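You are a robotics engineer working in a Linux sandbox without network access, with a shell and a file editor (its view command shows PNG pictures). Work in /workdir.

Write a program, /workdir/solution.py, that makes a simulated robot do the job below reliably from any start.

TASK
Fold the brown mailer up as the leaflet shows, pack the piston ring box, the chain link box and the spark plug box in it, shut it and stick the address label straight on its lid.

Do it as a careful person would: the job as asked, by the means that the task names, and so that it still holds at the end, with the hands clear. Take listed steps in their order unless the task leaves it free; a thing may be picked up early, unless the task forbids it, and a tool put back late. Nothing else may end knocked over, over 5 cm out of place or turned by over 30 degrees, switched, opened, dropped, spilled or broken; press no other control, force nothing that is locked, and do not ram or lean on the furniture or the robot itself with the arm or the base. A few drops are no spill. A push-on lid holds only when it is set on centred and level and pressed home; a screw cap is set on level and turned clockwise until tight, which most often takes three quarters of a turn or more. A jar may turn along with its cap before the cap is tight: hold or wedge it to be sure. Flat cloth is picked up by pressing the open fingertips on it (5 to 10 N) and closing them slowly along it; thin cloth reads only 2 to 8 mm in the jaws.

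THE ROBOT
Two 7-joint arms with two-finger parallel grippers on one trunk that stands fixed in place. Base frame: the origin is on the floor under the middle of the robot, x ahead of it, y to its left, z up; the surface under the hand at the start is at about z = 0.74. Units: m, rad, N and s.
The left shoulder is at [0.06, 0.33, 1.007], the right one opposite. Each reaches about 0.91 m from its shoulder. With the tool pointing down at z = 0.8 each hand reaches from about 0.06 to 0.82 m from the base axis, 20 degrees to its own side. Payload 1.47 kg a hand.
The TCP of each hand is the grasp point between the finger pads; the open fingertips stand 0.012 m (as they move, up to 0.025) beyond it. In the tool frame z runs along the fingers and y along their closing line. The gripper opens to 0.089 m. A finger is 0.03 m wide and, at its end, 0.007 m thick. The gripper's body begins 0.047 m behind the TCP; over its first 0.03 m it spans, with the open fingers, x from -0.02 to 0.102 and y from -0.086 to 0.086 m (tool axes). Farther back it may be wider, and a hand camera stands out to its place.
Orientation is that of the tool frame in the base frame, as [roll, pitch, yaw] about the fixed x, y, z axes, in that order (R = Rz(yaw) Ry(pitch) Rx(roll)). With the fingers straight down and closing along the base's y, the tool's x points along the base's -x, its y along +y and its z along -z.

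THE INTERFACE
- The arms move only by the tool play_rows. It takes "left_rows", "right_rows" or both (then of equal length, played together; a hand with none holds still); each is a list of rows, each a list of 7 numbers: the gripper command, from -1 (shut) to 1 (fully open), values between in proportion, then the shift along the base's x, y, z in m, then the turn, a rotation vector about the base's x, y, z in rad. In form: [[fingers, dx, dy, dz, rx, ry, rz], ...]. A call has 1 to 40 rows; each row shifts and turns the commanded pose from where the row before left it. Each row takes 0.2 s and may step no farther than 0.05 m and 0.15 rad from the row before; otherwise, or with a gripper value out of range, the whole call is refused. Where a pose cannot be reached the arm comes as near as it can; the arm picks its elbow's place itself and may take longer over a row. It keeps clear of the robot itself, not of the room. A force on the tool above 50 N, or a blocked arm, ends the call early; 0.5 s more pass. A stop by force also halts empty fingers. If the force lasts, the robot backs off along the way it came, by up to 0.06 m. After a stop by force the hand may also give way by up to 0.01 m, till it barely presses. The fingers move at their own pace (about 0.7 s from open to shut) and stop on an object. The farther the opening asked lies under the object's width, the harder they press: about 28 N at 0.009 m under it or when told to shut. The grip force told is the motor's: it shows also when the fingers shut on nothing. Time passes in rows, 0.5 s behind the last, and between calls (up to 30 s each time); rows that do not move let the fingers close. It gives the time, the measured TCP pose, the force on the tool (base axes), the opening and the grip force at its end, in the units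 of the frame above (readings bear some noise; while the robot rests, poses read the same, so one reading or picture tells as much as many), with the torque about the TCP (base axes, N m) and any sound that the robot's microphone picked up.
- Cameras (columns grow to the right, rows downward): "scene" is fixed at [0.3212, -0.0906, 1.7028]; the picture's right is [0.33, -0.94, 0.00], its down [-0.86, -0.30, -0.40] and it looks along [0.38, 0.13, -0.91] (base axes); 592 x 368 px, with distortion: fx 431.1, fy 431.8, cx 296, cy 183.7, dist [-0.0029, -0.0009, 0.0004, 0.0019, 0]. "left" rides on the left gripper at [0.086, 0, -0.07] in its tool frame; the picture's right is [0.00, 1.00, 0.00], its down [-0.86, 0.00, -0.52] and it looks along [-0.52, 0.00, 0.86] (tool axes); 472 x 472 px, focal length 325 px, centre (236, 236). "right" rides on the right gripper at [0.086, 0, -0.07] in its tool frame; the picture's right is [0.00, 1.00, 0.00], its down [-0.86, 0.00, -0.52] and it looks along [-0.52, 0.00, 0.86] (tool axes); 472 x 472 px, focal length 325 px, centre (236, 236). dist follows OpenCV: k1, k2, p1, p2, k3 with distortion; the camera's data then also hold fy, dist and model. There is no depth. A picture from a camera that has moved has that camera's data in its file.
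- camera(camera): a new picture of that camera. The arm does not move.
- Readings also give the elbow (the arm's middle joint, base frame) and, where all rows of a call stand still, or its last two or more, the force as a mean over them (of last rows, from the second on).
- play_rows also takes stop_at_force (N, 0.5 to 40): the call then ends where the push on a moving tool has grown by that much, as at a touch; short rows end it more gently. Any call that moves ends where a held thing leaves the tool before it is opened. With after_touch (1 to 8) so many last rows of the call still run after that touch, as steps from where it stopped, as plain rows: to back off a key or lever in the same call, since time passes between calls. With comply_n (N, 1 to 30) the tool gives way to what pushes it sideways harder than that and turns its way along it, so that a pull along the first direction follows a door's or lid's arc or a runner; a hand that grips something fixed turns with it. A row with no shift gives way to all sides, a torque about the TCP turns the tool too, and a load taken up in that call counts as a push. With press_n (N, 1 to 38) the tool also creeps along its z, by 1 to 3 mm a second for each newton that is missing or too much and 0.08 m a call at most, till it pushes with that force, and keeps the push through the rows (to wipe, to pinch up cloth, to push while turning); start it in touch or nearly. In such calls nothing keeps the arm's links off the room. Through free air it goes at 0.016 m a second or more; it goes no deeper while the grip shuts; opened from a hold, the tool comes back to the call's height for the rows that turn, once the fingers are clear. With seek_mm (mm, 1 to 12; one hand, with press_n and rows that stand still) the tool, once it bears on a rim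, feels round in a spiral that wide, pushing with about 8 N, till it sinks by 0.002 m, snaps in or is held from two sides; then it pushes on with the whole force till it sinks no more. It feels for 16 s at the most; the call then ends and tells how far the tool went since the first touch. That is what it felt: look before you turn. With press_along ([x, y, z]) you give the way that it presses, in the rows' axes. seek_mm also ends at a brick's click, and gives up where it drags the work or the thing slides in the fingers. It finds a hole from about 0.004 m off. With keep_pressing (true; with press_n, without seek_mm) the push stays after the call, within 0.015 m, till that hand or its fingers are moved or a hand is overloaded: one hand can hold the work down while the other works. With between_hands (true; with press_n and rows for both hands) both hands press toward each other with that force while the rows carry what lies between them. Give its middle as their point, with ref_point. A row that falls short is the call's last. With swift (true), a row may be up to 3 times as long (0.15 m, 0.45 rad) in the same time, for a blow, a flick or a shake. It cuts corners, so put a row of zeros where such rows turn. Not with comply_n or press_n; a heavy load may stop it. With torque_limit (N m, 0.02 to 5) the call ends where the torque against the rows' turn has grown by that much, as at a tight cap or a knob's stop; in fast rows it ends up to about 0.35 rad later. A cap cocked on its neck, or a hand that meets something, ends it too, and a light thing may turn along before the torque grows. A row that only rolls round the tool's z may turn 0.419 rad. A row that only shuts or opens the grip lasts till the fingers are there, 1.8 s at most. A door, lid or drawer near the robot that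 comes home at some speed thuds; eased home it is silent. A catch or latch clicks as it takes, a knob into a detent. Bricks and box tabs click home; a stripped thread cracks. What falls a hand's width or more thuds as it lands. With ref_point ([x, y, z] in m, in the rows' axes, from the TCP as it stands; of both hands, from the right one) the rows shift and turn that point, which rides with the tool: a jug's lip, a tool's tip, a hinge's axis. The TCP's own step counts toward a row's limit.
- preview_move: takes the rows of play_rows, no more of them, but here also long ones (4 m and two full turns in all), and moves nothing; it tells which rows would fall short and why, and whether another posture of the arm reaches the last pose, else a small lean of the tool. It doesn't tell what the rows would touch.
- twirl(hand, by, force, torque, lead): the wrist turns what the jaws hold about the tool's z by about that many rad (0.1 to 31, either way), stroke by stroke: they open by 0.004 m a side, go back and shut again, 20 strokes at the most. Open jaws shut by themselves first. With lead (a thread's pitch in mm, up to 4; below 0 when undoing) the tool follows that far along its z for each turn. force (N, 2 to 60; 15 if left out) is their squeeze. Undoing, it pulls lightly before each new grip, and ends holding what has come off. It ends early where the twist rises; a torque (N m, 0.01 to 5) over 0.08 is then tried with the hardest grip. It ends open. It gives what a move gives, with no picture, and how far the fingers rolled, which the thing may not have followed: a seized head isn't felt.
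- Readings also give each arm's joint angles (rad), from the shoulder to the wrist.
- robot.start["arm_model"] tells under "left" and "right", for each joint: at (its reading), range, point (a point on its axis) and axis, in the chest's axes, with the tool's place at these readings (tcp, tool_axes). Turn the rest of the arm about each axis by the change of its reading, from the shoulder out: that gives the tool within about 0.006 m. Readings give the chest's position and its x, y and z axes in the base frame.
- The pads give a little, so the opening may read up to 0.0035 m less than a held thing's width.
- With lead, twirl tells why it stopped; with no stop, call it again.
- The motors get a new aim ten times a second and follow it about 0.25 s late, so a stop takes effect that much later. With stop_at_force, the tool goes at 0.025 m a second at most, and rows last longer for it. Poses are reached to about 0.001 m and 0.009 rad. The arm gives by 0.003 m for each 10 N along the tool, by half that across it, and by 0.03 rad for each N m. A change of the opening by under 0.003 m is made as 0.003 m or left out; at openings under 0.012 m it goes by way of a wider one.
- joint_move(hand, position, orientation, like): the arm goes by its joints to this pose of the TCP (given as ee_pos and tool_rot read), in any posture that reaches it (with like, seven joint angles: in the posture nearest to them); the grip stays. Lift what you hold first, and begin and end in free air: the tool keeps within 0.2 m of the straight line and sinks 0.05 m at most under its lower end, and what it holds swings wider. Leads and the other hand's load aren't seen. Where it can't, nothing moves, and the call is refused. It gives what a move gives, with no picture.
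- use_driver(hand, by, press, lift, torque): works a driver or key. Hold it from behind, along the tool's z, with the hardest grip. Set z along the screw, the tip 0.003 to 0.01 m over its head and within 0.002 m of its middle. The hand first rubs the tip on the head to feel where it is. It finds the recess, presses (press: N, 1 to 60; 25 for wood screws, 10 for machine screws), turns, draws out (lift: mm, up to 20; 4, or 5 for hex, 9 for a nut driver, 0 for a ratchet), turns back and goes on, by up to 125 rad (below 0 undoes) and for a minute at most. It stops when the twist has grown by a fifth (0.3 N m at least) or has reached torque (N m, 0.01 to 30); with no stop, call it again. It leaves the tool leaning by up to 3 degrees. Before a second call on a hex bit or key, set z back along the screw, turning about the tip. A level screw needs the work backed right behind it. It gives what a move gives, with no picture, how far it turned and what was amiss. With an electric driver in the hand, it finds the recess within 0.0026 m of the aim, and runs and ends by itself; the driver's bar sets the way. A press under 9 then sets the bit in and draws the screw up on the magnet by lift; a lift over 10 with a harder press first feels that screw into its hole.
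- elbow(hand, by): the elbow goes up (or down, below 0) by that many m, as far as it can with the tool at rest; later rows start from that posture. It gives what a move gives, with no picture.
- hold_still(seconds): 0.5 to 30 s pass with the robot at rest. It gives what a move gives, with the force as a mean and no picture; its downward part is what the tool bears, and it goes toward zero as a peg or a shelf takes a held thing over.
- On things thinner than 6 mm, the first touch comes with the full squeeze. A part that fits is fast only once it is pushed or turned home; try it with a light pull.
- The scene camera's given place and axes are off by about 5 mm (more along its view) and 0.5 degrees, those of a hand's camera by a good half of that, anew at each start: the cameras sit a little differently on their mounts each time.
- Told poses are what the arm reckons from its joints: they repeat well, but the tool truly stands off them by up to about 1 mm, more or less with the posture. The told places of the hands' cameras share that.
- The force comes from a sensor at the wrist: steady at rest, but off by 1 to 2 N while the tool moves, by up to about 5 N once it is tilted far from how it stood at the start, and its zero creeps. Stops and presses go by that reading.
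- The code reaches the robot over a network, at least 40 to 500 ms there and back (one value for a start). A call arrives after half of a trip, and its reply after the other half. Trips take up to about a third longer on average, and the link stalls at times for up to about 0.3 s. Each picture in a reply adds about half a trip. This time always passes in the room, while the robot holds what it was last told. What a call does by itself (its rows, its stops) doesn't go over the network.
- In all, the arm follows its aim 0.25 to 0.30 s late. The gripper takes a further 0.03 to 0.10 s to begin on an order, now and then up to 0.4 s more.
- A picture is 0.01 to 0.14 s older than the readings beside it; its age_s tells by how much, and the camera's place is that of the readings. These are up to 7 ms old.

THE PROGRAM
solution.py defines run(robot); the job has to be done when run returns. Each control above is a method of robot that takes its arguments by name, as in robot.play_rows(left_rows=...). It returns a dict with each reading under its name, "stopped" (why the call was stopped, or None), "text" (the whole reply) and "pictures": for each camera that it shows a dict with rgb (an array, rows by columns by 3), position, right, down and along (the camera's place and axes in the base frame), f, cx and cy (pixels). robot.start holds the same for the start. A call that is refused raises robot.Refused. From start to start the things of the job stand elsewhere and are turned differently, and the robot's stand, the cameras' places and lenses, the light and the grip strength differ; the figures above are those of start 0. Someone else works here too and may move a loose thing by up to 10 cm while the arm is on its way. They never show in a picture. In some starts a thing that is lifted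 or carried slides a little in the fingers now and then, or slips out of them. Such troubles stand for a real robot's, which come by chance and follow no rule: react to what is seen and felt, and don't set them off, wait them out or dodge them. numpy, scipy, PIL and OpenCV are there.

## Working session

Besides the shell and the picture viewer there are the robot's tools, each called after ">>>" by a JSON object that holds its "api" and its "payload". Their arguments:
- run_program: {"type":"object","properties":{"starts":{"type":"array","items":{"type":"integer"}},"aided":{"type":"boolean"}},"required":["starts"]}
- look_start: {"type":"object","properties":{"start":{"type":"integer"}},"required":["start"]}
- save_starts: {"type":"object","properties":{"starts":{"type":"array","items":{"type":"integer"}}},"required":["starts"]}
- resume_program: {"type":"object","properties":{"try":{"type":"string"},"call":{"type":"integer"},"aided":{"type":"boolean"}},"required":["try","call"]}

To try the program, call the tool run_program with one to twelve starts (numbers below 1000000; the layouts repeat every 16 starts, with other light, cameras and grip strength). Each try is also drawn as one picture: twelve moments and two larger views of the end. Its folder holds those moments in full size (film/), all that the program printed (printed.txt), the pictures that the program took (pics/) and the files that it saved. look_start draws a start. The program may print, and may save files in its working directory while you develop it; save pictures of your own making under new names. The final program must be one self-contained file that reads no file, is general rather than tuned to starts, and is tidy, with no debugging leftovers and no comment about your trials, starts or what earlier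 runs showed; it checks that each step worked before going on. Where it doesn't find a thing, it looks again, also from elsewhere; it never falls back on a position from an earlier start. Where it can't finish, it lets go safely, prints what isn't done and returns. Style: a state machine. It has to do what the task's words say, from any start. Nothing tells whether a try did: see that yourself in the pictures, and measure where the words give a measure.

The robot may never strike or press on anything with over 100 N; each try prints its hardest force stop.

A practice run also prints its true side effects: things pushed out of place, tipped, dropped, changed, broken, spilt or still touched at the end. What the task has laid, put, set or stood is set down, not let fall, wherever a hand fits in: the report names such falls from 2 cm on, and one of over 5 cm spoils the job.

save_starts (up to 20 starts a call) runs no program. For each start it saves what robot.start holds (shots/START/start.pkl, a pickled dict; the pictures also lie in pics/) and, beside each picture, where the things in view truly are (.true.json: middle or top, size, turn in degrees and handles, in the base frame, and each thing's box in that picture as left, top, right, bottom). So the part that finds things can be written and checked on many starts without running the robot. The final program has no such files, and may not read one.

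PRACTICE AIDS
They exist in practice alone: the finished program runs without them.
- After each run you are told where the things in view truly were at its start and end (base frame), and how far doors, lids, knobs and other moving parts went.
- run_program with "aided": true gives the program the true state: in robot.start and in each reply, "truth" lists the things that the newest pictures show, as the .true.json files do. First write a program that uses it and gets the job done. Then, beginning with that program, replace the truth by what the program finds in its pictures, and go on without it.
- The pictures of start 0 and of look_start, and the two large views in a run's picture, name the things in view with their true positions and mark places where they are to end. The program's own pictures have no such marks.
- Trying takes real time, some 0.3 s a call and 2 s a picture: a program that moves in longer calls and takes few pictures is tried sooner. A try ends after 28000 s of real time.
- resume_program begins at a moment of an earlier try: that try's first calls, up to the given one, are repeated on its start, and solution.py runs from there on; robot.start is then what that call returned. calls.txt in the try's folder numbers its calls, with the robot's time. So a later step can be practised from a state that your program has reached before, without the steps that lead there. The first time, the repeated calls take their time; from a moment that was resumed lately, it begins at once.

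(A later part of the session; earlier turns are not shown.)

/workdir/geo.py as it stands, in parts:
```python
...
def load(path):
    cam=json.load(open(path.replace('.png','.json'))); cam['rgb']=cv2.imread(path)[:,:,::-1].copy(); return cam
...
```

```bash
cd /workdir; ls; cat lib.py; cat e.py; cat mk.sh last.sh
```

```text
clr.py
e.py
geo.py
last.sh
lib.py
mk.sh
mont.py
pics
runs
shots
solution.py
start0
tmp
import re
import numpy as np
from scipy.spatial.transform import Rotation as Rot
np.set_printoptions(precision=4,suppress=True,linewidth=200)
def unit(v): v=np.array(v,float); return v/np.linalg.norm(v)
def rotv(v): return Rot.from_rotvec(v).as_matrix()
def rz(deg): return rotv([0,0,np.radians(deg)])
def rx(deg): return rotv([np.radians(deg),0,0])
def ry(deg): return rotv([0,np.radians(deg),0])
TIP=24.5
DOWN=np.diag([1.,-1,-1])
def axes(q):
    """q = x,y,z (mm, tip), lean toward x, lean toward y (deg; where the wrist goes), camera azimuth (deg)"""
    return rotv(np.radians([-q[4],q[3],0]))@rz(q[5])@DOWN
def short(gap):
    """how far the fingertips stand behind the shut tip at this opening (mm)"""
    q=np.arccos((max(gap,1.6)/2-9.0)/55.0)
    return 55.0*np.sin(np.arccos(-8.2/55))-55.0*np.sin(q)
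def grip_of(gap): return -1. if gap<=0 else min(1.,gap/44.45-1)
class Bot:
    lax=False; resume=True
    def __init__(s,robot):
        s.robot=robot; s.r=robot.start; s.q={}; s.g={}
        s.truth={}; s.note(s.r); s.c=np.zeros(3); s.yaw=0.; s.M=np.eye(3)
        for h in('left','right'):
            s.sync(h); gap=s.r[h+'_finger_gap']; s.g[h]=-1 if gap<0.006 else min(1,gap/0.0445-1)
    def note(s,r):
        for t in r.get('truth') or []: s.truth[t['name'].replace('brown mailer ','')]=t
    def meas(s,h):
        p=np.array(s.r[h+'_ee_pos']); R=Rot.from_euler('xyz',s.r[h+'_tool_rot']).as_matrix()
        sg=1 if h=='left' else -1
        tip=s.M.T@((p-s.c)*1000+R[:,2]*TIP); R=s.M.T@R
        u=-R[:,2]; n=np.hypot(u[0],u[1]); lean=np.degrees(np.arctan2(n,u[2]))*u[:2]/max(n,1e-9)
        x=rotv(np.radians([-lean[1],lean[0],0])).T@R[:,0]; az=np.degrees(np.arctan2(x[1],x[0]))
        if h in s.q: ref=s.q[h][5]
        else: ref=np.degrees(np.arctan2(p[1]-0.33*sg,p[0]-0.06)+sg*s.r[h+'_joint angles'][6])-s.yaw
        return np.r_[tip,lean,ref+(az-ref+180)%360-180]
    def sync(s,h): s.q[h]=s.meas(h)
    def tcp(s,q):
        R=s.M@axes(q); return s.c+s.M@(np.array(q[:3])/1000)-R[:,2]*TIP/1000,R
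    def F(s,h): return s.M.T@np.array(s.r[h+'_ft_force'])
    def take(s,r):
        s.r=r; s.note(r)
        if r.get('stopped') and 'as was asked' not in r['stopped']: print('   STOPPED',r['stopped'][:90]); 'held thing' in r['stopped'] or s.show('stop'); assert s.lax or 'held thing' in r['stopped']
        for l in r['text'].split('\n'):
            if 'reach' in l or 'sound' in l or 'click' in l or 'heard' in l: print('   !!',l[:200])
        return r
    def pic(s,*cs):
        for c in cs: r=s.robot.camera(camera=c); s.note(r)
        return r['pictures'][c]
    def rows(s,q0,qs,gs):
        p,R=s.tcp(q0); rows=[]
        for q,g in zip(qs,gs):
            p1,R1=s.tcp(q); d=np.round(p1-p,4); e=np.round(Rot.from_matrix(R1@R.T).as_rotvec(),3); p=p+d; R=rotv(e)@R
            rows.append([float(g),*map(float,d),*map(float,e)])
        return rows
    def play(s,paths,v=30,w=0.1,still=0,grip={},gaps=None,**kw):
        hs=list(paths); cur={h:s.q[h] for h in hs}; seq={h:[] for h in hs}; gs={h:[] for h in hs}
        for h in grip: s.g[h]=grip_of(grip[h])
        for i in range(len(paths[hs[0]])):
            d={h:np.array(paths[h][i],float)-cur[h] for h in hs}
            n=int(np.ceil(max(max(np.linalg.norm(d[h][:3])/v,np.radians(np.linalg.norm(d[h][3:5])+abs(d[h][5]))/w,1e-3) for h in hs)))
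            for h in hs:
                g1=grip_of(gaps[i]) if gaps else s.g[h]; gs[h]+=list(np.linspace(s.g[h],g1,n+1)[1:]); s.g[h]=g1
                seq[h]+=[cur[h]+d[h]*(k+1)/n for k in range(n)]; cur[h]=seq[h][-1]
        for h in hs: seq[h]+=[cur[h]]*still; gs[h]+=[s.g[h]]*still
        a=0; N=len(seq[hs[0]])
        while a<N:
            r=s.take(s.robot.play_rows(**{h+'_rows':s.rows(s.q[h],seq[h][a:a+40],gs[h][a:a+40]) for h in hs},**kw))
            why=r.get('stopped') or ''
            if 'held thing' in why and s.resume:
                a+=int(re.search(r'row (\d+)',why).group(1))-1
                for h in s.q:
                    q=s.q[h]; s.sync(h)
                    if h not in hs and np.linalg.norm(q[:3]-s.q[h][:3])>2:
                        s.robot.play_rows(**{h+'_rows':s.rows(s.q[h],[(s.q[h]+q)/2,q,q],[s.g[h]]*3)}); s.q[h]=q
                continue
            if 'as was asked' in why:
                for h in hs:
                    S=np.array([s.q[h]]+seq[h][a:a+40]); m=s.meas(h)[:3]; D=S[1:]-S[:-1]
                    t=np.clip(((m-S[:-1,:3])*D[:,:3]).sum(1)/np.maximum((D[:,:3]**2).sum(1),1e-9),0,1)
                    Q=S[:-1]+t[:,None]*D; s.q[h]=Q[np.argmin(np.linalg.norm(Q[:,:3]-m,axis=1))]
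                return r
            if why or 'out of reach' in r['text']:
                for h in s.q: s.sync(h)
                return r
            a=min(a+40,N)
            for h in hs: s.q[h]=seq[h][a-1]
        return r
    def go(s,h,*poses,g=None,**kw): return s.play({h:list(poses)},grip={} if g is None else {h:g},**kw)
    def by(s,h,*d,**kw): return s.go(h,s.q[h]+np.r_[d,np.zeros(6-len(d))],**kw)
    def press(s,h,n,rows=6,**kw):
        r=s.take(s.robot.play_rows(**{h+'_rows':[[float(s.g[h]),0,0,0,0,0,0]]*rows},press_n=n,**kw)); s.sync(h); return r
    def hold(s,h,x,y,lx,ly,az,n=25,side=(0,0),z=3):
        z+=4.8*np.sin(np.radians(np.hypot(lx,ly)))
        s.go(h,[x,y,z+20,lx,ly,az],w=0.14); s.go(h,[x,y,z+5,lx,ly,az],v=10,still=1); F0=s.F(h)
        s.go(h,[x,y,z-2,lx,ly,az],v=4,still=1)
        for i in range(8):
            e=s.F(h)-F0-np.array([*side,n])
            if abs(e[2])<2.5 and np.hypot(*e[:2])<3: break
            s.by(h,*np.clip(e*[0.7,0.7,0.4],-6,6),v=5,still=1)
    def unhold(s,h,up=25):
        s.by(h,0,0,up,v=10,still=1); s.sync(h)
    def pry(s,h,p,d,az,r,n,angles,lean=(0,0),release=True):
        p=np.array([*p,0.]); d=np.array([*d,0.]); o=[*lean,az]
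        s.go(h,[*(p-20*d+[0,0,12]),*o],w=0.14); s.go(h,[*(p-20*d+[0,0,5]),*o],v=8,still=1); F0=s.F(h)
        pre=0.8*n
        s.go(h,[*(p-20*d+[0,0,-0.5]),*o],[*(p+(pre-15)*d+[0,0,-0.5]),*o],v=3,still=1); log=[]
        for a0,a1 in zip(angles,angles[1:]):
            u=d*np.cos(np.radians(a0))-np.array([0,0,np.sin(np.radians(a0))]); P=-(s.F(h)-F0)@u; log.append(f'{a0}:{P:.1f}')
            if P<0.25*n: break
            pre+=np.clip(0.7*(n-P),-3,5)
            t=np.radians(np.linspace(a0,a1,int(np.radians(a1-a0)*r/3.5)+2))
            s.go(h,*[[*(p+(r*(1-np.cos(k))+pre*np.cos(k/2)-15)*d+[0,0,r*np.sin(k)-0.5-0.2*pre*np.sin(k)]),*o] for k in t],v=5)
        s.show('pry '+' '.join(log))
        if release: s.go(h,[*(p-22*d+[0,0,s.q[h][2]]),*o],v=12)
    def wait(s,t): return s.take(s.robot.hold_still(seconds=t))
    def reframe(s,c,yaw):
        M=rz(yaw); c=np.array(c,float)
        for h in s.q:
            q=s.q[h]; s.q[h]=np.r_[M.T@(s.M@q[:3]+(s.c-c)*1000),(M.T@s.M)[:2,:2]@q[3:5],q[5]+s.yaw-yaw]
        s.c,s.yaw,s.M=c,yaw,M
    def box(s):
        t=s.truth['brown mailer']; s.reframe([*t['centre'][:2],0.74],t['yaw'])
    def show(s,tag='',only=None):
        ang={k:t['now'] for k,t in s.truth.items() if 'now' in t and (abs(t['now'])>=1)}
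        m=s.truth['brown mailer']
        sh=lambda k:''.join(w[0] for w in k.split()).upper() if k!='lid' else 'LID'
        f=lambda v:' '.join(f'{x:.1f}' for x in v)
        mc=s.M.T@(np.array(m['centre'])-s.c)*1000
        f=lambda v:' '.join(f'{x:.0f}' for x in v); H=lambda h:f"{h[0].upper()}[{f(s.meas(h)[:3])}|{f(s.F(h))}|g{s.r[h+'_finger_gap']*1000:.0f}]"
        print(f"{tag} t{s.r['t']:.0f} {H('left')} {H('right')} M {mc[0]:.0f} {mc[1]:.0f} {mc[2]:.0f} y{m['yaw']-s.yaw:.0f} t{m['tilt']} |",' '.join(f'{sh(k)}={a:.0f}' for k,a in sorted(ang.items())))
# camera azimuths in the mailer frame (mailer yaw -90): 90 = away from robot, 180 = left, 0 = right;
# toward the robot: 270 for the right hand, -90 for the left hand
def run(robot):
    b=Bot(robot); b.box(); b.pic('scene')
    at=lambda y,z:[40,y-15,z,0,0,270]
    A=lambda:' '.join(f"{k[:7]} {b.truth[k]['now']}" for k in('front wall','right front ear','left front ear') if k in b.truth)
    def rel(tag):
        print(tag,A(),b.F('right').round(1),end=' -> '); q=b.q['right']; b.go('right',at(-30,38),at(-80,38),v=20,still=2); print(A()); b.go('right',at(-30,38),q,v=20)
    rel('0')
    for t in(4,10,30,60):
        for k in range(max(1,t//30)): b.wait(min(t,30))
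        rel(t)
    for y,z in[(-22,36),(-20,33),(-19,30),(-18,27),(-17,24),(-16,21)]:
        b.go('right',at(y,z),v=5,still=1); b.wait(6); rel((y,z))
    b.go('right',at(-30,38),at(-85,38),at(-85,80),at(-10,80),at(-10,40),v=15); print(A())
    for y in(-22,-26,-30,-34,-38):
        b.go('right',at(y,40),v=5,still=1); print(y,A(),b.F('right').round(1),end=' -> '); b.go('right',at(-10,40),v=15,still=1); print(A())
#!/bin/bash
cat "$@" > /workdir/solution.py
#!/bin/bash
d=$(ls -dt /workdir/runs/*/ | head -1); echo $d; grep -v '^\.$' $d/printed.txt | grep -v '^$' | tail -${1:-100}
```

```bash
cd /workdir; cat clr.py; cat geo.py; cat mont.py; ls tmp runs; nproc; free -g
```

```text
import numpy as np, cv2
from lib import axes, short, rx, ry, rz
P={'base':[(-89.5,-54),(89.5,-54),(89.5,54),(-89.5,54)],
 'fw':[(-87.5,-54),(87.5,-54),(87.5,-115),(-87.5,-115)],'bw':[(-87.5,54),(87.5,54),(87.5,117.2),(-87.5,117.2)],
 'lid':[(-79.5,117.2),(79.5,117.2),(79.5,221.6),(-79.5,221.6)],'tuck':[(-74.5,221.6),(74.5,221.6),(74.5,260),(69,272),(56,277),(-56,277),(-69,272),(-74.5,260)],
 'fe':[(87.5,-56.5),(132.5,-56.5),(136,-60),(136,-98),(111.5,-112),(87.5,-113)],'be':[(87.5,57),(132.5,57),(136,60.5),(136,98),(111.5,112),(87.5,114)],
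 'wg':[(79.5,120),(90,122),(105,131),(120,146),(132.5,164),(132.5,195),(79.5,214.5)],
 'ow':[(91,-55.5),(154,-55.5),(154,55.5),(91,55.5)],'wt':[(154,-51.5),(160.7,-51.5),(160.7,51.5),(154,51.5)],'iw':[(160.7,-51.5),(222,-48.5),(222,48.5),(160.7,51.5)]}
H={'fw':('base','x',-54,-1),'bw':('base','x',54,1),'lid':('bw','x',117.2,1),'tuck':('lid','x',221.6,1),'fe':('fw','y',87.5,-1),'be':('bw','y',87.5,-1),'wg':('lid','y',79.5,-1),'ow':('base','y',91,-1),'wt':('ow','y',154,-1),'iw':('wt','y',160.7,-1)}
def panels(A):
    out={}
    for s,pre in((1,'r'),(-1,'l')):
        T={'base':(np.eye(3),np.array([0,0,1.5]))}
        for k,(par,ax,at,sg) in H.items():
            a=A.get(pre+k,A.get(k,0))*sg; R=rx(a) if ax=='x' else ry(a); c=np.array([0,at,0.]) if ax=='x' else np.array([at,0,0.])
            R0,t0=T[par]; T[k]=(R0@R,R0@(c-R@c)+t0)
        for k,(R,t) in T.items():
            M=np.diag([s,1,1]); side=k in('fe','be','wg','ow','wt','iw')
            if side or s==1: out[(pre if side else '')+k]=(M@R,M@t,np.array(P[k],np.float32))
    return out
def boxpts(x,y,h,step=4):
    g=[np.linspace(a,b,max(2,int(abs(b-a)/step)+2)) for a,b in(x,y,h)]
    G=np.stack(np.meshgrid(*g,indexing='ij'),-1); m=np.ones(G.shape[:3],bool); m[1:-1,1:-1,1:-1]=False; return G[m]
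def gripper(gap=0):
    g=gap/2; s=short(gap); tip=[];rest=[]
    for sg in(1,-1):
        tip+=[boxpts((-15,15),(sg*g,sg*(g+4.8)),(s,s+2),2),boxpts((-15,15),(sg*g,sg*(g+7)),(s+2,s+12),3),boxpts((-15,15),(sg*g,sg*(g+13)),(s+12,s+36))]
        rest+=[boxpts((-15,15),(sg*(g+4),sg*(g+21)),(s+36,s+50)),boxpts((-15,15),(sg*(g+8),sg*(g+33)),(s+50,s+67)),boxpts((-20,20),(0,sg*(50+0.8*g)),(74+s*0.5,105))]
    rest+=[boxpts((-40,40),(-50,50),(102,175),6),boxpts((-55,-30),(-25,25),(110,165),6),boxpts((62,108),(-23,23),(76,125)),boxpts((30,70),(-15,15),(105,135),6),boxpts((-45,45),(-45,45),(175,300),10)]
    f=lambda L:np.vstack(L)*[1,1,-1]
    return f(tip),f(rest)
def world(q,gap=0): return [G@axes(q).T+q[:3] for G in gripper(gap)]
def dist(pts,pan):
    R,t,poly=pan; L=(pts-t)@R; a=poly; b=np.roll(poly,-1,0); d=b-a
    u=np.clip(((L[:,None,:2]-a)*d).sum(-1)/(d*d).sum(-1),0,1); e=np.linalg.norm(L[:,None,:2]-a-u[...,None]*d,axis=-1).min(1)
    c=d[:,0]*(L[:,None,1]-a[:,1])-d[:,1]*(L[:,None,0]-a[:,0]); ins=(c>=0).all(1)|(c<=0).all(1)
    return (np.hypot(np.where(ins,0,e),np.maximum(np.abs(L[:,2])-1.5,0))).min()
def check(q,A,gap=0,other=None,lim=10,tag=''):
    q=np.array(q,float); tip,rest=world(q,gap); pn=panels(A); o=[]
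    for k,p in pn.items():
        a,b=dist(tip,p),dist(rest,p)
        if a<lim: o.append(f'tip-{k} {a:.0f}')
        if b<lim: o.append(f'BODY-{k} {b:.0f}')
    if rest[:,2].min()<lim: o.append(f'BODY-table {rest[:,2].min():.0f}')
    if tip[:,2].min()<2: o.append(f'tip-table {tip[:,2].min():.0f}')
    if other is not None:
        from scipy.spatial import cKDTree
        d=cKDTree(np.vstack(world(np.array(other[0],float),other[1]))).query(np.vstack([tip,rest]))[0].min()
        if d<20: o.append(f'HAND {d:.0f}')
    print(tag,np.round(q).astype(int).tolist(),'; '.join(o))
def touch(q,A,key,lo,hi,gap=0,name=None):
    """smallest angle of hinge key from hi downward at which the panel meets the finger"""
    tip,rest=world(np.array(q,float),gap); pts=np.vstack([tip,rest])
    for a in np.arange(hi,lo,-1.):
        if dist(pts,panels({**A,key:a})[name or key])<0.6: return a
import numpy as np, cv2, json, pickle
def project(cam,P):
    d=np.asarray(P,float)-np.array(cam['position'])
    z=d@np.array(cam['along']); x=(d@np.array(cam['right']))/z; y=(d@np.array(cam['down']))/z
    if cam.get('dist') is not None:
        k1,k2,p1,p2,k3=cam['dist']; r2=x*x+y*y; s=1+r2*(k1+r2*(k2+r2*k3))
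        x,y=x*s+2*p1*x*y+p2*(r2+2*x*x), y*s+p1*(r2+2*y*y)+2*p2*x*y
    return np.stack([cam['f']*x+cam['cx'],cam.get('fy',cam['f'])*y+cam['cy']],-1),z
def load(path):
    cam=json.load(open(path.replace('.png','.json'))); cam['rgb']=cv2.imread(path)[:,:,::-1].copy(); return cam
def ortho(cam,o,u,v,nu,nv,step):
    a,b=np.meshgrid(np.arange(nu)*step,np.arange(nv)*step)
    P=np.array(o)+a[...,None]*np.array(u)+b[...,None]*np.array(v)
    uv,z=project(cam,P); uv[z<=0]=-1
    uv=(uv-0.5).astype(np.float32)
    return cv2.remap(cam['rgb'],uv[...,0],uv[...,1],cv2.INTER_CUBIC)
import sys, cv2, numpy as np
def mont(files,out,cols=3,scale=1.0,label=True):
    ims=[cv2.imread(f) for f in files]
    h=max(i.shape[0] for i in ims); w=max(i.shape[1] for i in ims)
    o=[]
    for f,i in zip(files,ims):
        c=np.zeros((h,w,3),np.uint8); c[:i.shape[0],:i.shape[1]]=i
        if scale!=1: c=cv2.resize(c,None,fx=scale,fy=scale,interpolation=cv2.INTER_CUBIC if scale>1 else cv2.INTER_AREA)
        if label: cv2.putText(c,f.split('/')[-1][:-4],(4,14),cv2.FONT_HERSHEY_SIMPLEX,0.5,(0,255,255),1)
        o.append(c)
    while len(o)%cols: o.append(np.zeros_like(o[0]))
    cv2.imwrite(out,np.vstack([np.hstack(o[i:i+cols]) for i in range(0,len(o),cols)]))
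if __name__=='__main__':
    mont(sys.argv[4:],sys.argv[1],int(sys.argv[2]),float(sys.argv[3]))
runs:
002_start0
003_start15
004_start15
005_start14
006_start14
007_start14
008_start14
009_start14
010_start13
011_start15
012_start14
013_start14
014_start14
015_start14
016_start14
017_start14
018_start14
019_start14
020_start14
021_start13
022_start13
023_start13
024_start13
025_start13
026_start13
027_start13
028_start13
029_start13

tmp:
a.png
b.png
leaf.png
m_scene0.png
m_scene1.png
map.py
o.py
t.py
2
               total        used        free      shared  buff/cache   available
Mem:               3           0           3           0           0           3
Swap:              0           0           0
```

View /workdir/tmp/leaf.png

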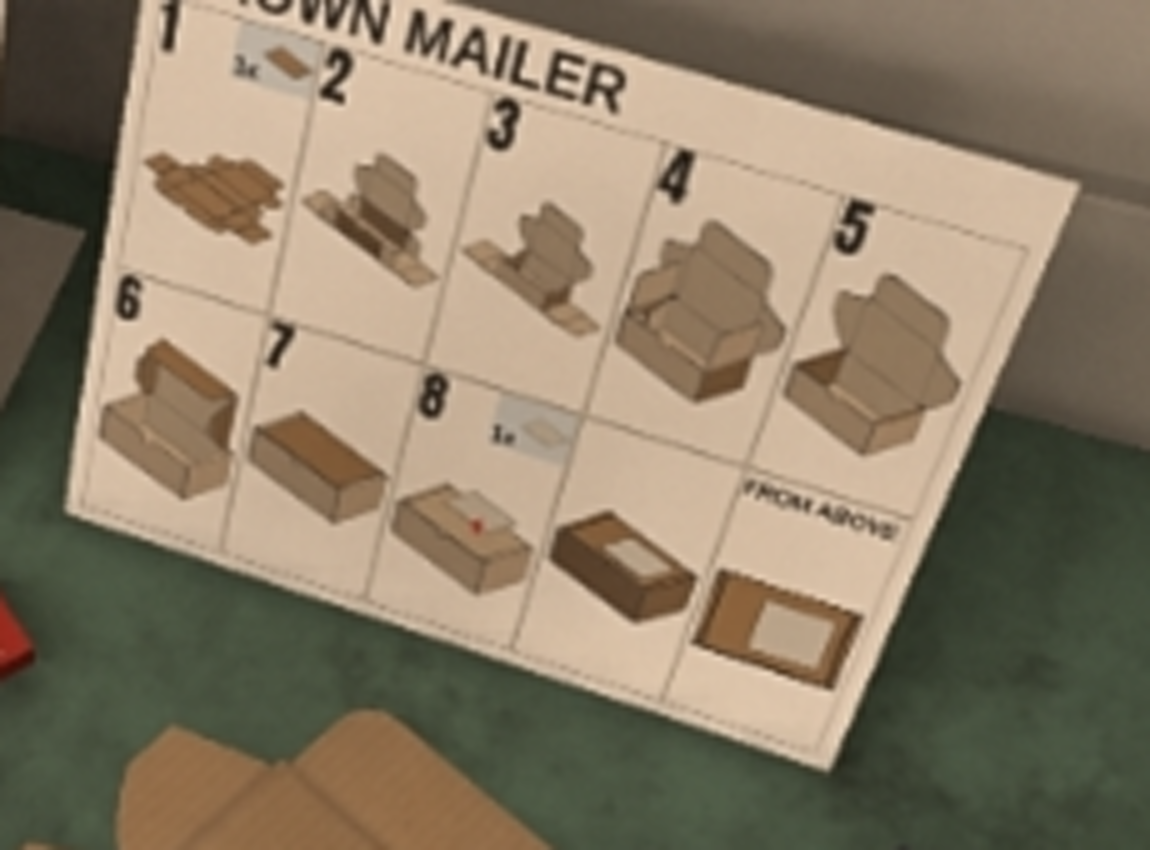

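View /workdir/runs/028_start13/film.png

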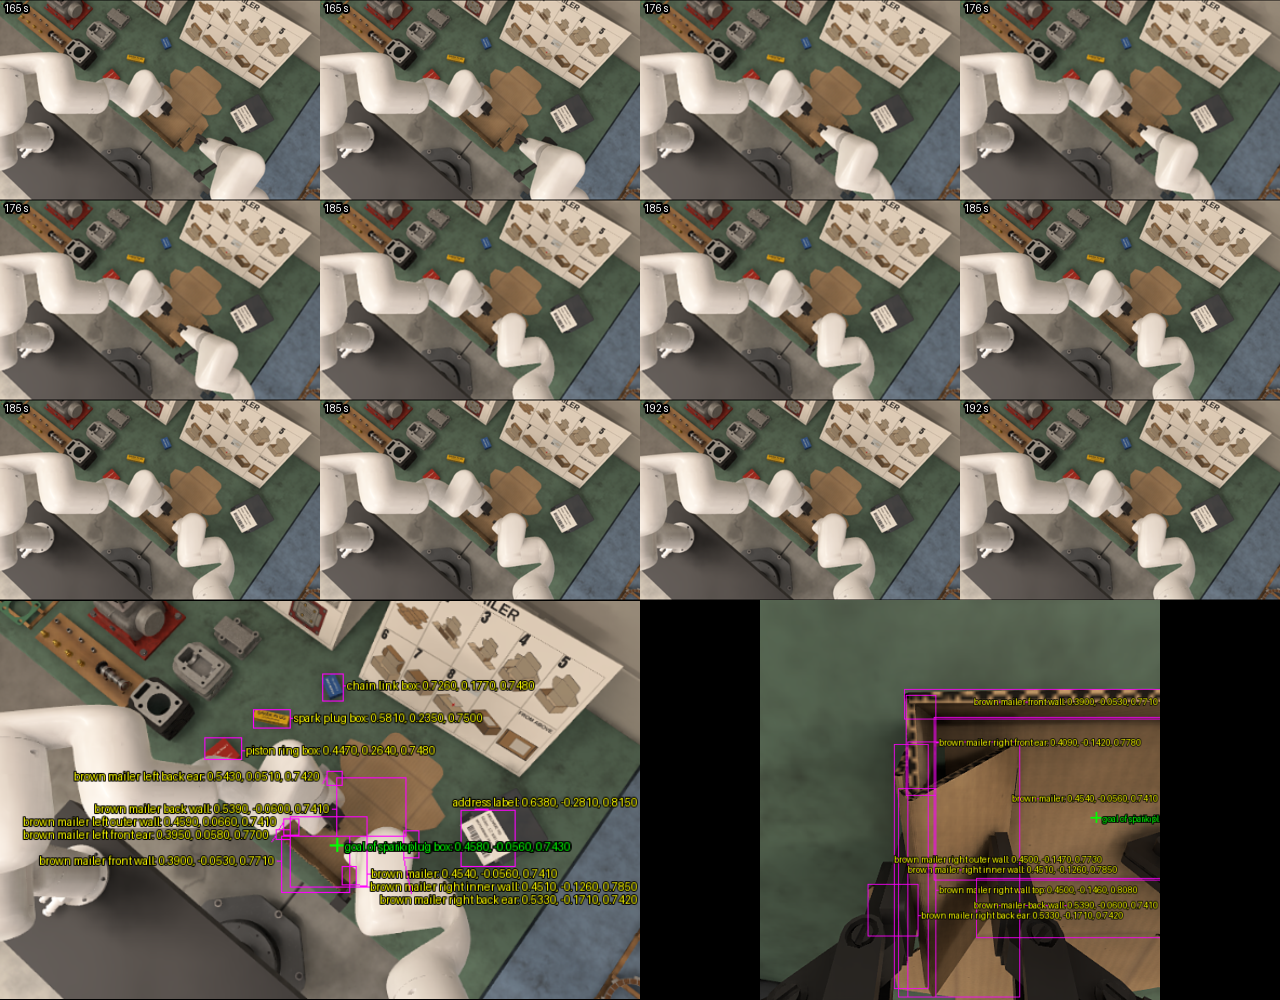

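```bash
cd /workdir; for r in 024 026 028 029; do echo == $r; wc -l runs/${r}_start13/calls.txt; grep -v '^\.$' runs/${r}_start13/printed.txt | grep -v '^$' | tail -22 | cut -c1-200; done; cat shots/13/pics/000_scene.true.json | python3 -c "
import json,sys
for t in json.load(sys.stdin): print(t)
" | cut -c1-330
```

```text
== 024
64 runs/024_start13/calls.txt
hold   t21 L[20.7 37.1 9.0|-1.0 3.1 32.1] R[40.0 -140.2 100.6|0.4 0.3 -0.1] M 1 0 1 y0 t0 | 
pry 0:17.9 10:10.4 22:14.3 40:17.6 t35 L[19.6 39.3 8.9|0.1 6.2 30.4] R[40.2 -97.5 50.9|-0.0 -4.2 1.0] M -0 3 1 y1 t0 | FW=60
rel    t36 L[19.6 39.3 8.9|-0.2 6.1 30.2] R[40.1 -137.2 51.1|-0.2 0.4 -0.2] M -0 3 1 y1 t0 | FW=27
90     t41 L[20.5 35.8 8.9|-0.1 6.0 30.5] R[40.1 -74.1 29.6|0.5 -2.6 -0.2] M 0 0 1 y0 t0 | FW=87
-45    t43 L[20.5 35.8 8.9|-0.2 6.1 30.6] R[40.7 -63.0 36.8|0.2 -4.5 0.0] M 0 0 1 y0 t0 | FW=103
-36    t44 L[20.5 35.8 8.9|-0.0 6.0 30.5] R[40.5 -53.8 37.1|0.2 -4.1 -0.1] M 0 0 1 y0 t0 | FW=116
-30    t45 L[20.5 35.8 8.9|-0.1 6.0 30.7] R[40.3 -47.5 37.5|0.1 -3.8 0.3] M 0 0 1 y0 t0 | FW=123
-25    t46 L[20.5 35.8 8.9|-0.3 5.9 30.6] R[40.5 -41.9 37.9|0.3 -3.3 0.8] M 0 0 1 y0 t0 | FW=129
rel    t60 L[20.4 35.6 8.9|-0.3 5.6 30.9] R[40.0 -115.1 37.8|0.2 0.6 -0.2] M 0 -1 1 y0 t0 | FW=76
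ear    t77 L[-28.6 19.8 7.7|-3.0 -0.9 26.8] R[71.7 -26.1 34.1|1.0 0.8 0.8] M 0 0 1 y0 t0 | FW=73 RFE=138
rel    t84 L[-28.6 19.8 7.7|-2.9 -0.8 26.5] R[127.7 -31.6 100.0|-0.3 0.5 0.2] M 0 0 1 y0 t0 | FW=70 RFE=79
pry 0:13.4 15:7.9 35:8.4 55:8.1 t107 L[-28.6 19.8 7.7|-3.0 -0.6 26.5] R[188.9 0.0 62.2|2.0 -0.6 3.7] M 0 0 1 y0 t0 | FW=70 RFE=79 RIW=64 RWT=14
rel    t108 L[-28.6 19.8 7.7|-3.1 -0.7 26.8] R[242.3 0.0 60.1|0.2 0.3 0.0] M 0 0 1 y0 t0 | FW=70 RFE=79 RIW=29 RWT=2
up     t113 L[-28.6 19.8 7.7|-3.0 -0.6 26.5] R[210.8 -0.0 24.2|0.6 0.0 -0.2] M 0 0 1 y0 t0 | FW=70 RFE=79 RIW=44 ROW=4 RWT=7
175    t114 L[-28.6 19.8 7.7|-2.9 -0.7 26.6] R[190.2 0.2 35.6|1.2 0.6 0.1] M 0 0 1 y0 t0 | FW=70 RFE=79 RIW=59 ROW=5 RWT=12
150    t116 L[-28.6 19.8 7.7|-2.9 -0.7 26.7] R[165.7 -0.2 40.2|2.9 -0.2 0.4] M 0 0 1 y0 t0 | FW=70 RFE=79 RIW=86 ROW=10 RWT=15
125    t118 L[-28.6 19.8 7.7|-3.0 -0.7 26.5] R[139.4 0.1 40.7|1.6 0.5 0.3] M 0 0 1 y0 t0 | FW=70 RFE=79 RIW=123 ROW=6 RWT=12
105    t120 L[-28.6 19.8 7.7|-2.8 -0.4 26.5] R[119.4 0.4 40.8|0.4 0.6 1.1] M 0 0 1 y0 t0 | FW=70 RFE=79 RIW=132 RWT=10
94     t122 L[-28.6 19.8 7.7|-2.9 -0.6 26.5] R[108.6 -0.0 40.4|0.1 -0.4 0.7] M 0 0 1 y0 t0 | FW=70 RFE=79 RIW=133 RWT=10
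rel    t126 L[-28.5 19.9 7.7|-2.6 -0.1 26.3] R[235.0 -0.5 129.8|-0.1 0.5 -0.3] M 0 0 1 y0 t0 | FW=70 RFE=79 RIW=75 RWT=10
== 026
100 runs/026_start13/calls.txt
   STOPPED stopped in row 4 (right hand): the held thing left the tool; the commanded pose is now the measured one
stop   t193 L[-27.6 18.5 8.1|-1.3 -2.6 4.9] R[85.6 0.5 55.0|0.3 -0.6 3.9] M -5 -1 1 y-1 t0 | FW=70 LBE=1 RFE=85 RIW=41 ROW=80
Traceback (most recent call last):
  File "solution.py", line 145, in run
    b.by('right',0,0,0,g=30,still=3); b.by('right',0,0,90,v=15); b.show('up'); b.pic('scene','left','right')
                                      ~~~~^^^^^^^^^^^^^^^^^^^^^
  File "solution.py", line 83, in by
    def by(s,h,*d,**kw): return s.go(h,s.q[h]+np.r_[d,np.zeros(6-len(d))],**kw)
                                ~~~~^^^^^^^^^^^^^^^^^^^^^^^^^^^^^^^^^^^^^^^^^^^
  File "solution.py", line 82, in go
    def go(s,h,*poses,g=None,**kw): return s.play({h:list(poses)},grip={} if g is None else {h:g},**kw)
                                           ~~~~~~^^^^^^^^^^^^^^^^^^^^^^^^^^^^^^^^^^^^^^^^^^^^^^^^^^^^^^
  File "solution.py", line 70, in play
    r=s.take(s.robot.play_rows(**{h+'_rows':rows[h][a:a+40] for h in hs},**kw))
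  File "solution.py", line 43, in take
    if r.get('stopped') and 'as was asked' not in r['stopped']: print('   STOPPED',r['stopped'][:150]); s.show('stop'); assert s.lax
                                                                                                                               ^^^^^
AssertionError
== 028
98 runs/028_start13/calls.txt
   STOPPED stopped in row 3 (left hand): the force on the tool passed its limit at 50 N (the readings
stop t192 L[-28 19 8|0 -0 0|g0] R[81 1 37|-1 -0 2|g30] M 3 -1 1 y0 t0 | FW=71 RFE=89 RIW=112 ROW=89 RWT=32
Traceback (most recent call last):
  File "solution.py", line 143, in run
    b.by('right',0,0,0,g=30,still=3); b.show('open'); b.by('right',0,0,90,v=15); b.show('up'); b.pic('scene','left','right')
                                                      ~~~~^^^^^^^^^^^^^^^^^^^^^
  File "solution.py", line 91, in by
    def by(s,h,*d,**kw): return s.go(h,s.q[h]+np.r_[d,np.zeros(6-len(d))],**kw)
                                ~~~~^^^^^^^^^^^^^^^^^^^^^^^^^^^^^^^^^^^^^^^^^^^
  File "solution.py", line 90, in go
    def go(s,h,*poses,g=None,**kw): return s.play({h:list(poses)},grip={} if g is None else {h:g},**kw)
                                           ~~~~~~^^^^^^^^^^^^^^^^^^^^^^^^^^^^^^^^^^^^^^^^^^^^^^^^^^^^^^
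  File "solution.py", line 69, in play
    r=s.take(s.robot.play_rows(**{h+'_rows':s.rows(s.q[h],seq[h][a:a+40],gs[h][a:a+40]) for h in hs},**kw))
  File "solution.py", line 44, in take
    if r.get('stopped') and 'as was asked' not in r['stopped']: print('   STOPPED',r['stopped'][:90]); 'held thing' in r['stopped'] or s.show('stop'); assert s.lax or 'held thing' in r['stopped']
                                                                                                                                                              ^^^^^^^^^^^^^^^^^^^^^^^^^^^^^^^^^^^^^
AssertionError
== 029
76 runs/029_start13/calls.txt
0 front w 128.9 right f 0.1 left fr 0.2 [ 0.3 -3.3  0.8] -> front w 69.0 right f 0.1 left fr 0.2
4 front w 130.1 right f 0.1 left fr 0.2 [-0.9 -2.3  0.9] -> front w 75.9 right f 0.1 left fr 0.2
10 front w 130.2 right f 0.1 left fr 0.2 [-0.2 -2.6  0.6] -> front w 77.2 right f 0.1 left fr 0.2
30 front w 129.7 right f 0.1 left fr 0.2 [-0.1 -2.7  0.6] -> front w 77.2 right f 0.1 left fr 0.2
60 front w 130.0 right f 0.1 left fr 0.1 [ 0.2 -2.8  0.6] -> front w 77.2 right f 0.1 left fr 0.1
(-22, 36) front w 134.9 right f -1.2 left fr -1.2 [-0.2 -3.8  1. ] -> front w 80.0 right f -1.2 left fr -1.2
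(-20, 33) front w 138.4 right f -7.2 left fr -7.2 [ 0.8 -4.8  3.6] -> front w 82.2 right f -0.8 left fr -0.8
(-19, 30) front w 141.9 right f -14.5 left fr -14.5 [ 1.3 -7.2  4.7] -> front w 84.5 right f -0.5 left fr -0.5
(-18, 27) front w 144.3 right f -21.7 left fr -21.7 [ 1.5 -8.1  5.4] -> front w 85.9 right f -8.5 left fr -8.5
(-17, 24) front w 147.4 right f -29.3 left fr -29.3 [ 2.2 -9.8  8.1] -> front w 87.9 right f -13.0 left fr -13.0
(-16, 21) front w 152.0 right f -48.3 left fr -48.3 [ 1.5 -7.4  6.8] -> front w 90.6 right f -24.5 left fr -24.5
front w 90.6 right f -24.5 left fr -24.5
-22 front w 90.6 right f -24.5 left fr -24.5 [0.2 0.3 0.4] -> front w 90.6 right f -24.5 left fr -24.5
-26 front w 88.6 right f -24.5 left fr -24.5 [0.3 0.2 0.1] -> front w 88.6 right f -24.5 left fr -24.5
-30 front w 83.3 right f -24.5 left fr -24.5 [0.2 0.5 0.1] -> front w 83.3 right f -24.5 left fr -24.5
-34 front w 77.8 right f -24.5 left fr -24.5 [0.2 0.5 0.2] -> front w 77.8 right f -24.5 left fr -24.5
-38 front w 75.2 right f -24.4 left fr -24.5 [0.4 3.5 0. ] -> front w 75.9 right f -24.3 left fr -24.4
time_s
things
```

```bash
cd /workdir; python3 -c "
import json,sys
for t in json.load(open('shots/13/pics/000_scene.true.json'))['things']:
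    t.pop('box',None); print(json.dumps(t))
" | cut -c1-300; cat runs/024_start13/calls.txt | head -30 | cut -c1-150; ls runs/029_start13
```

```text
{"name": "brown mailer", "centre": [0.459, -0.053, 0.741], "size": [0.181, 0.108, 0.003], "yaw": -94.0, "tilt": 0, "foot_top_z": [0.74, 0.743]}
{"name": "piston ring box", "centre": [0.447, 0.264, 0.748], "size": [0.056, 0.056, 0.016], "yaw": -10.0, "tilt": 0, "foot_top_z": [0.74, 0.756]}
{"name": "brown mailer inside", "top": [0.463, -0.053, 0.743], "size": [0.137, 0.081], "yaw": -94.0}
{"name": "chain link box", "centre": [0.726, 0.177, 0.748], "size": [0.05, 0.032, 0.016], "yaw": 61.0, "tilt": 0, "foot_top_z": [0.74, 0.756]}
{"name": "spark plug box", "centre": [0.581, 0.235, 0.75], "size": [0.078, 0.02, 0.02], "yaw": -64.0, "tilt": 0, "foot_top_z": [0.74, 0.76]}
{"name": "address label", "centre": [0.638, -0.281, 0.815], "size": [0.09, 0.07, 0.0], "yaw": -114.0, "tilt": 0, "foot_top_z": [0.815, 0.816]}
{"name": "brown mailer right outer wall", "centre": [0.45, -0.175, 0.741], "moves": "turns", "axis": [-1.0, 0.07, 0.0], "pivot": [0.452, -0.144, 0.741], "now": -0.0, "shut_open": [90.0, 0.0]}
{"name": "brown mailer right wall top", "centre": [0.447, -0.21, 0.741], "moves": "turns", "axis": [-1.0, 0.07, 0.0], "pivot": [0.448, -0.207, 0.741], "now": 0.0, "shut_open": [90.0, 0.0]}
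{"name": "brown mailer right front ear", "centre": [0.367, -0.158, 0.741], "handles": [[0.369, -0.176, 0.741]], "moves": "turns", "axis": [-1.0, 0.07, 0.0], "pivot": [0.366, -0.134, 0.741], "now": -0.0, "shut_open": [90.0, 0.0]}
{"name": "brown mailer right inner wall", "centre": [0.445, -0.244, 0.741], "handles": [[0.443, -0.267, 0.741]], "moves": "turns", "axis": [-1.0, 0.07, 0.0], "pivot": [0.447, -0.213, 0.741], "now": 0.0, "shut_open": [90.0, 0.0]}
{"name": "brown mailer right back ear", "centre": [0.535, -0.17, 0.741], "handles": [[0.529, -0.188, 0.741]], "moves": "turns", "axis": [-1.0, 0.07, 0.0], "pivot": [0.538, -0.147, 0.741], "now": 0.0, "shut_open": [90.0, 0.0]}
{"name": "brown mailer front wall", "centre": [0.374, -0.047, 0.741], "moves": "turns", "axis": [0.07, 1.0, 0.0], "pivot": [0.405, -0.049, 0.741], "now": 0.0, "shut_open": [90.0, 0.0]}
{"name": "brown mailer left inner wall", "centre": [0.473, 0.138, 0.741], "handles": [[0.475, 0.161, 0.741]], "moves": "turns", "axis": [1.0, -0.07, 0.0], "pivot": [0.471, 0.107, 0.741], "now": 0.0, "shut_open": [90.0, 0.0]}
{"name": "new cylinder barrel", "centre": [0.44, 0.428, 0.778], "size": [0.11, 0.092, 0.076], "yaw": -90.0, "tilt": 0, "foot_top_z": [0.74, 0.816]}
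{"name": "brown mailer back wall", "centre": [0.544, -0.059, 0.741], "moves": "turns", "axis": [-0.07, -1.0, 0.0], "pivot": [0.513, -0.057, 0.741], "now": -0.0, "shut_open": [90.0, 0.0]}
{"name": "brown mailer left wall top", "centre": [0.47, 0.104, 0.741], "moves": "turns", "axis": [1.0, -0.07, 0.0], "pivot": [0.47, 0.1, 0.741], "now": 0.0, "shut_open": [90.0, 0.0]}
1 8.7 s play_rows
2 10.4 s play_rows
3 12.2 s play_rows
4 13.5 s play_rows
5 14.9 s play_rows
6 16.3 s play_rows
7 17.7 s play_rows
8 19.1 s play_rows
9 20.2 s play_rows
10 21.4 s play_rows
11 21.6 s camera
12 23.0 s play_rows
13 24.2 s play_rows
14 26.7 s play_rows
15 28.5 s play_rows
16 30.2 s play_rows
17 32.4 s play_rows
18 34.8 s play_rows
19 36.3 s play_rows
20 37.9 s play_rows
21 41.3 s play_rows
22 42.8 s play_rows
23 44.2 s play_rows
24 45.4 s play_rows
25 46.5 s play_rows
26 57.3 s hold_still
27 59.8 s play_rows
28 61.4 s play_rows
29 62.7 s play_rows
30 64.1 s play_rows
calls.txt
film
film.png
pics
printed.txt
solution.py
```

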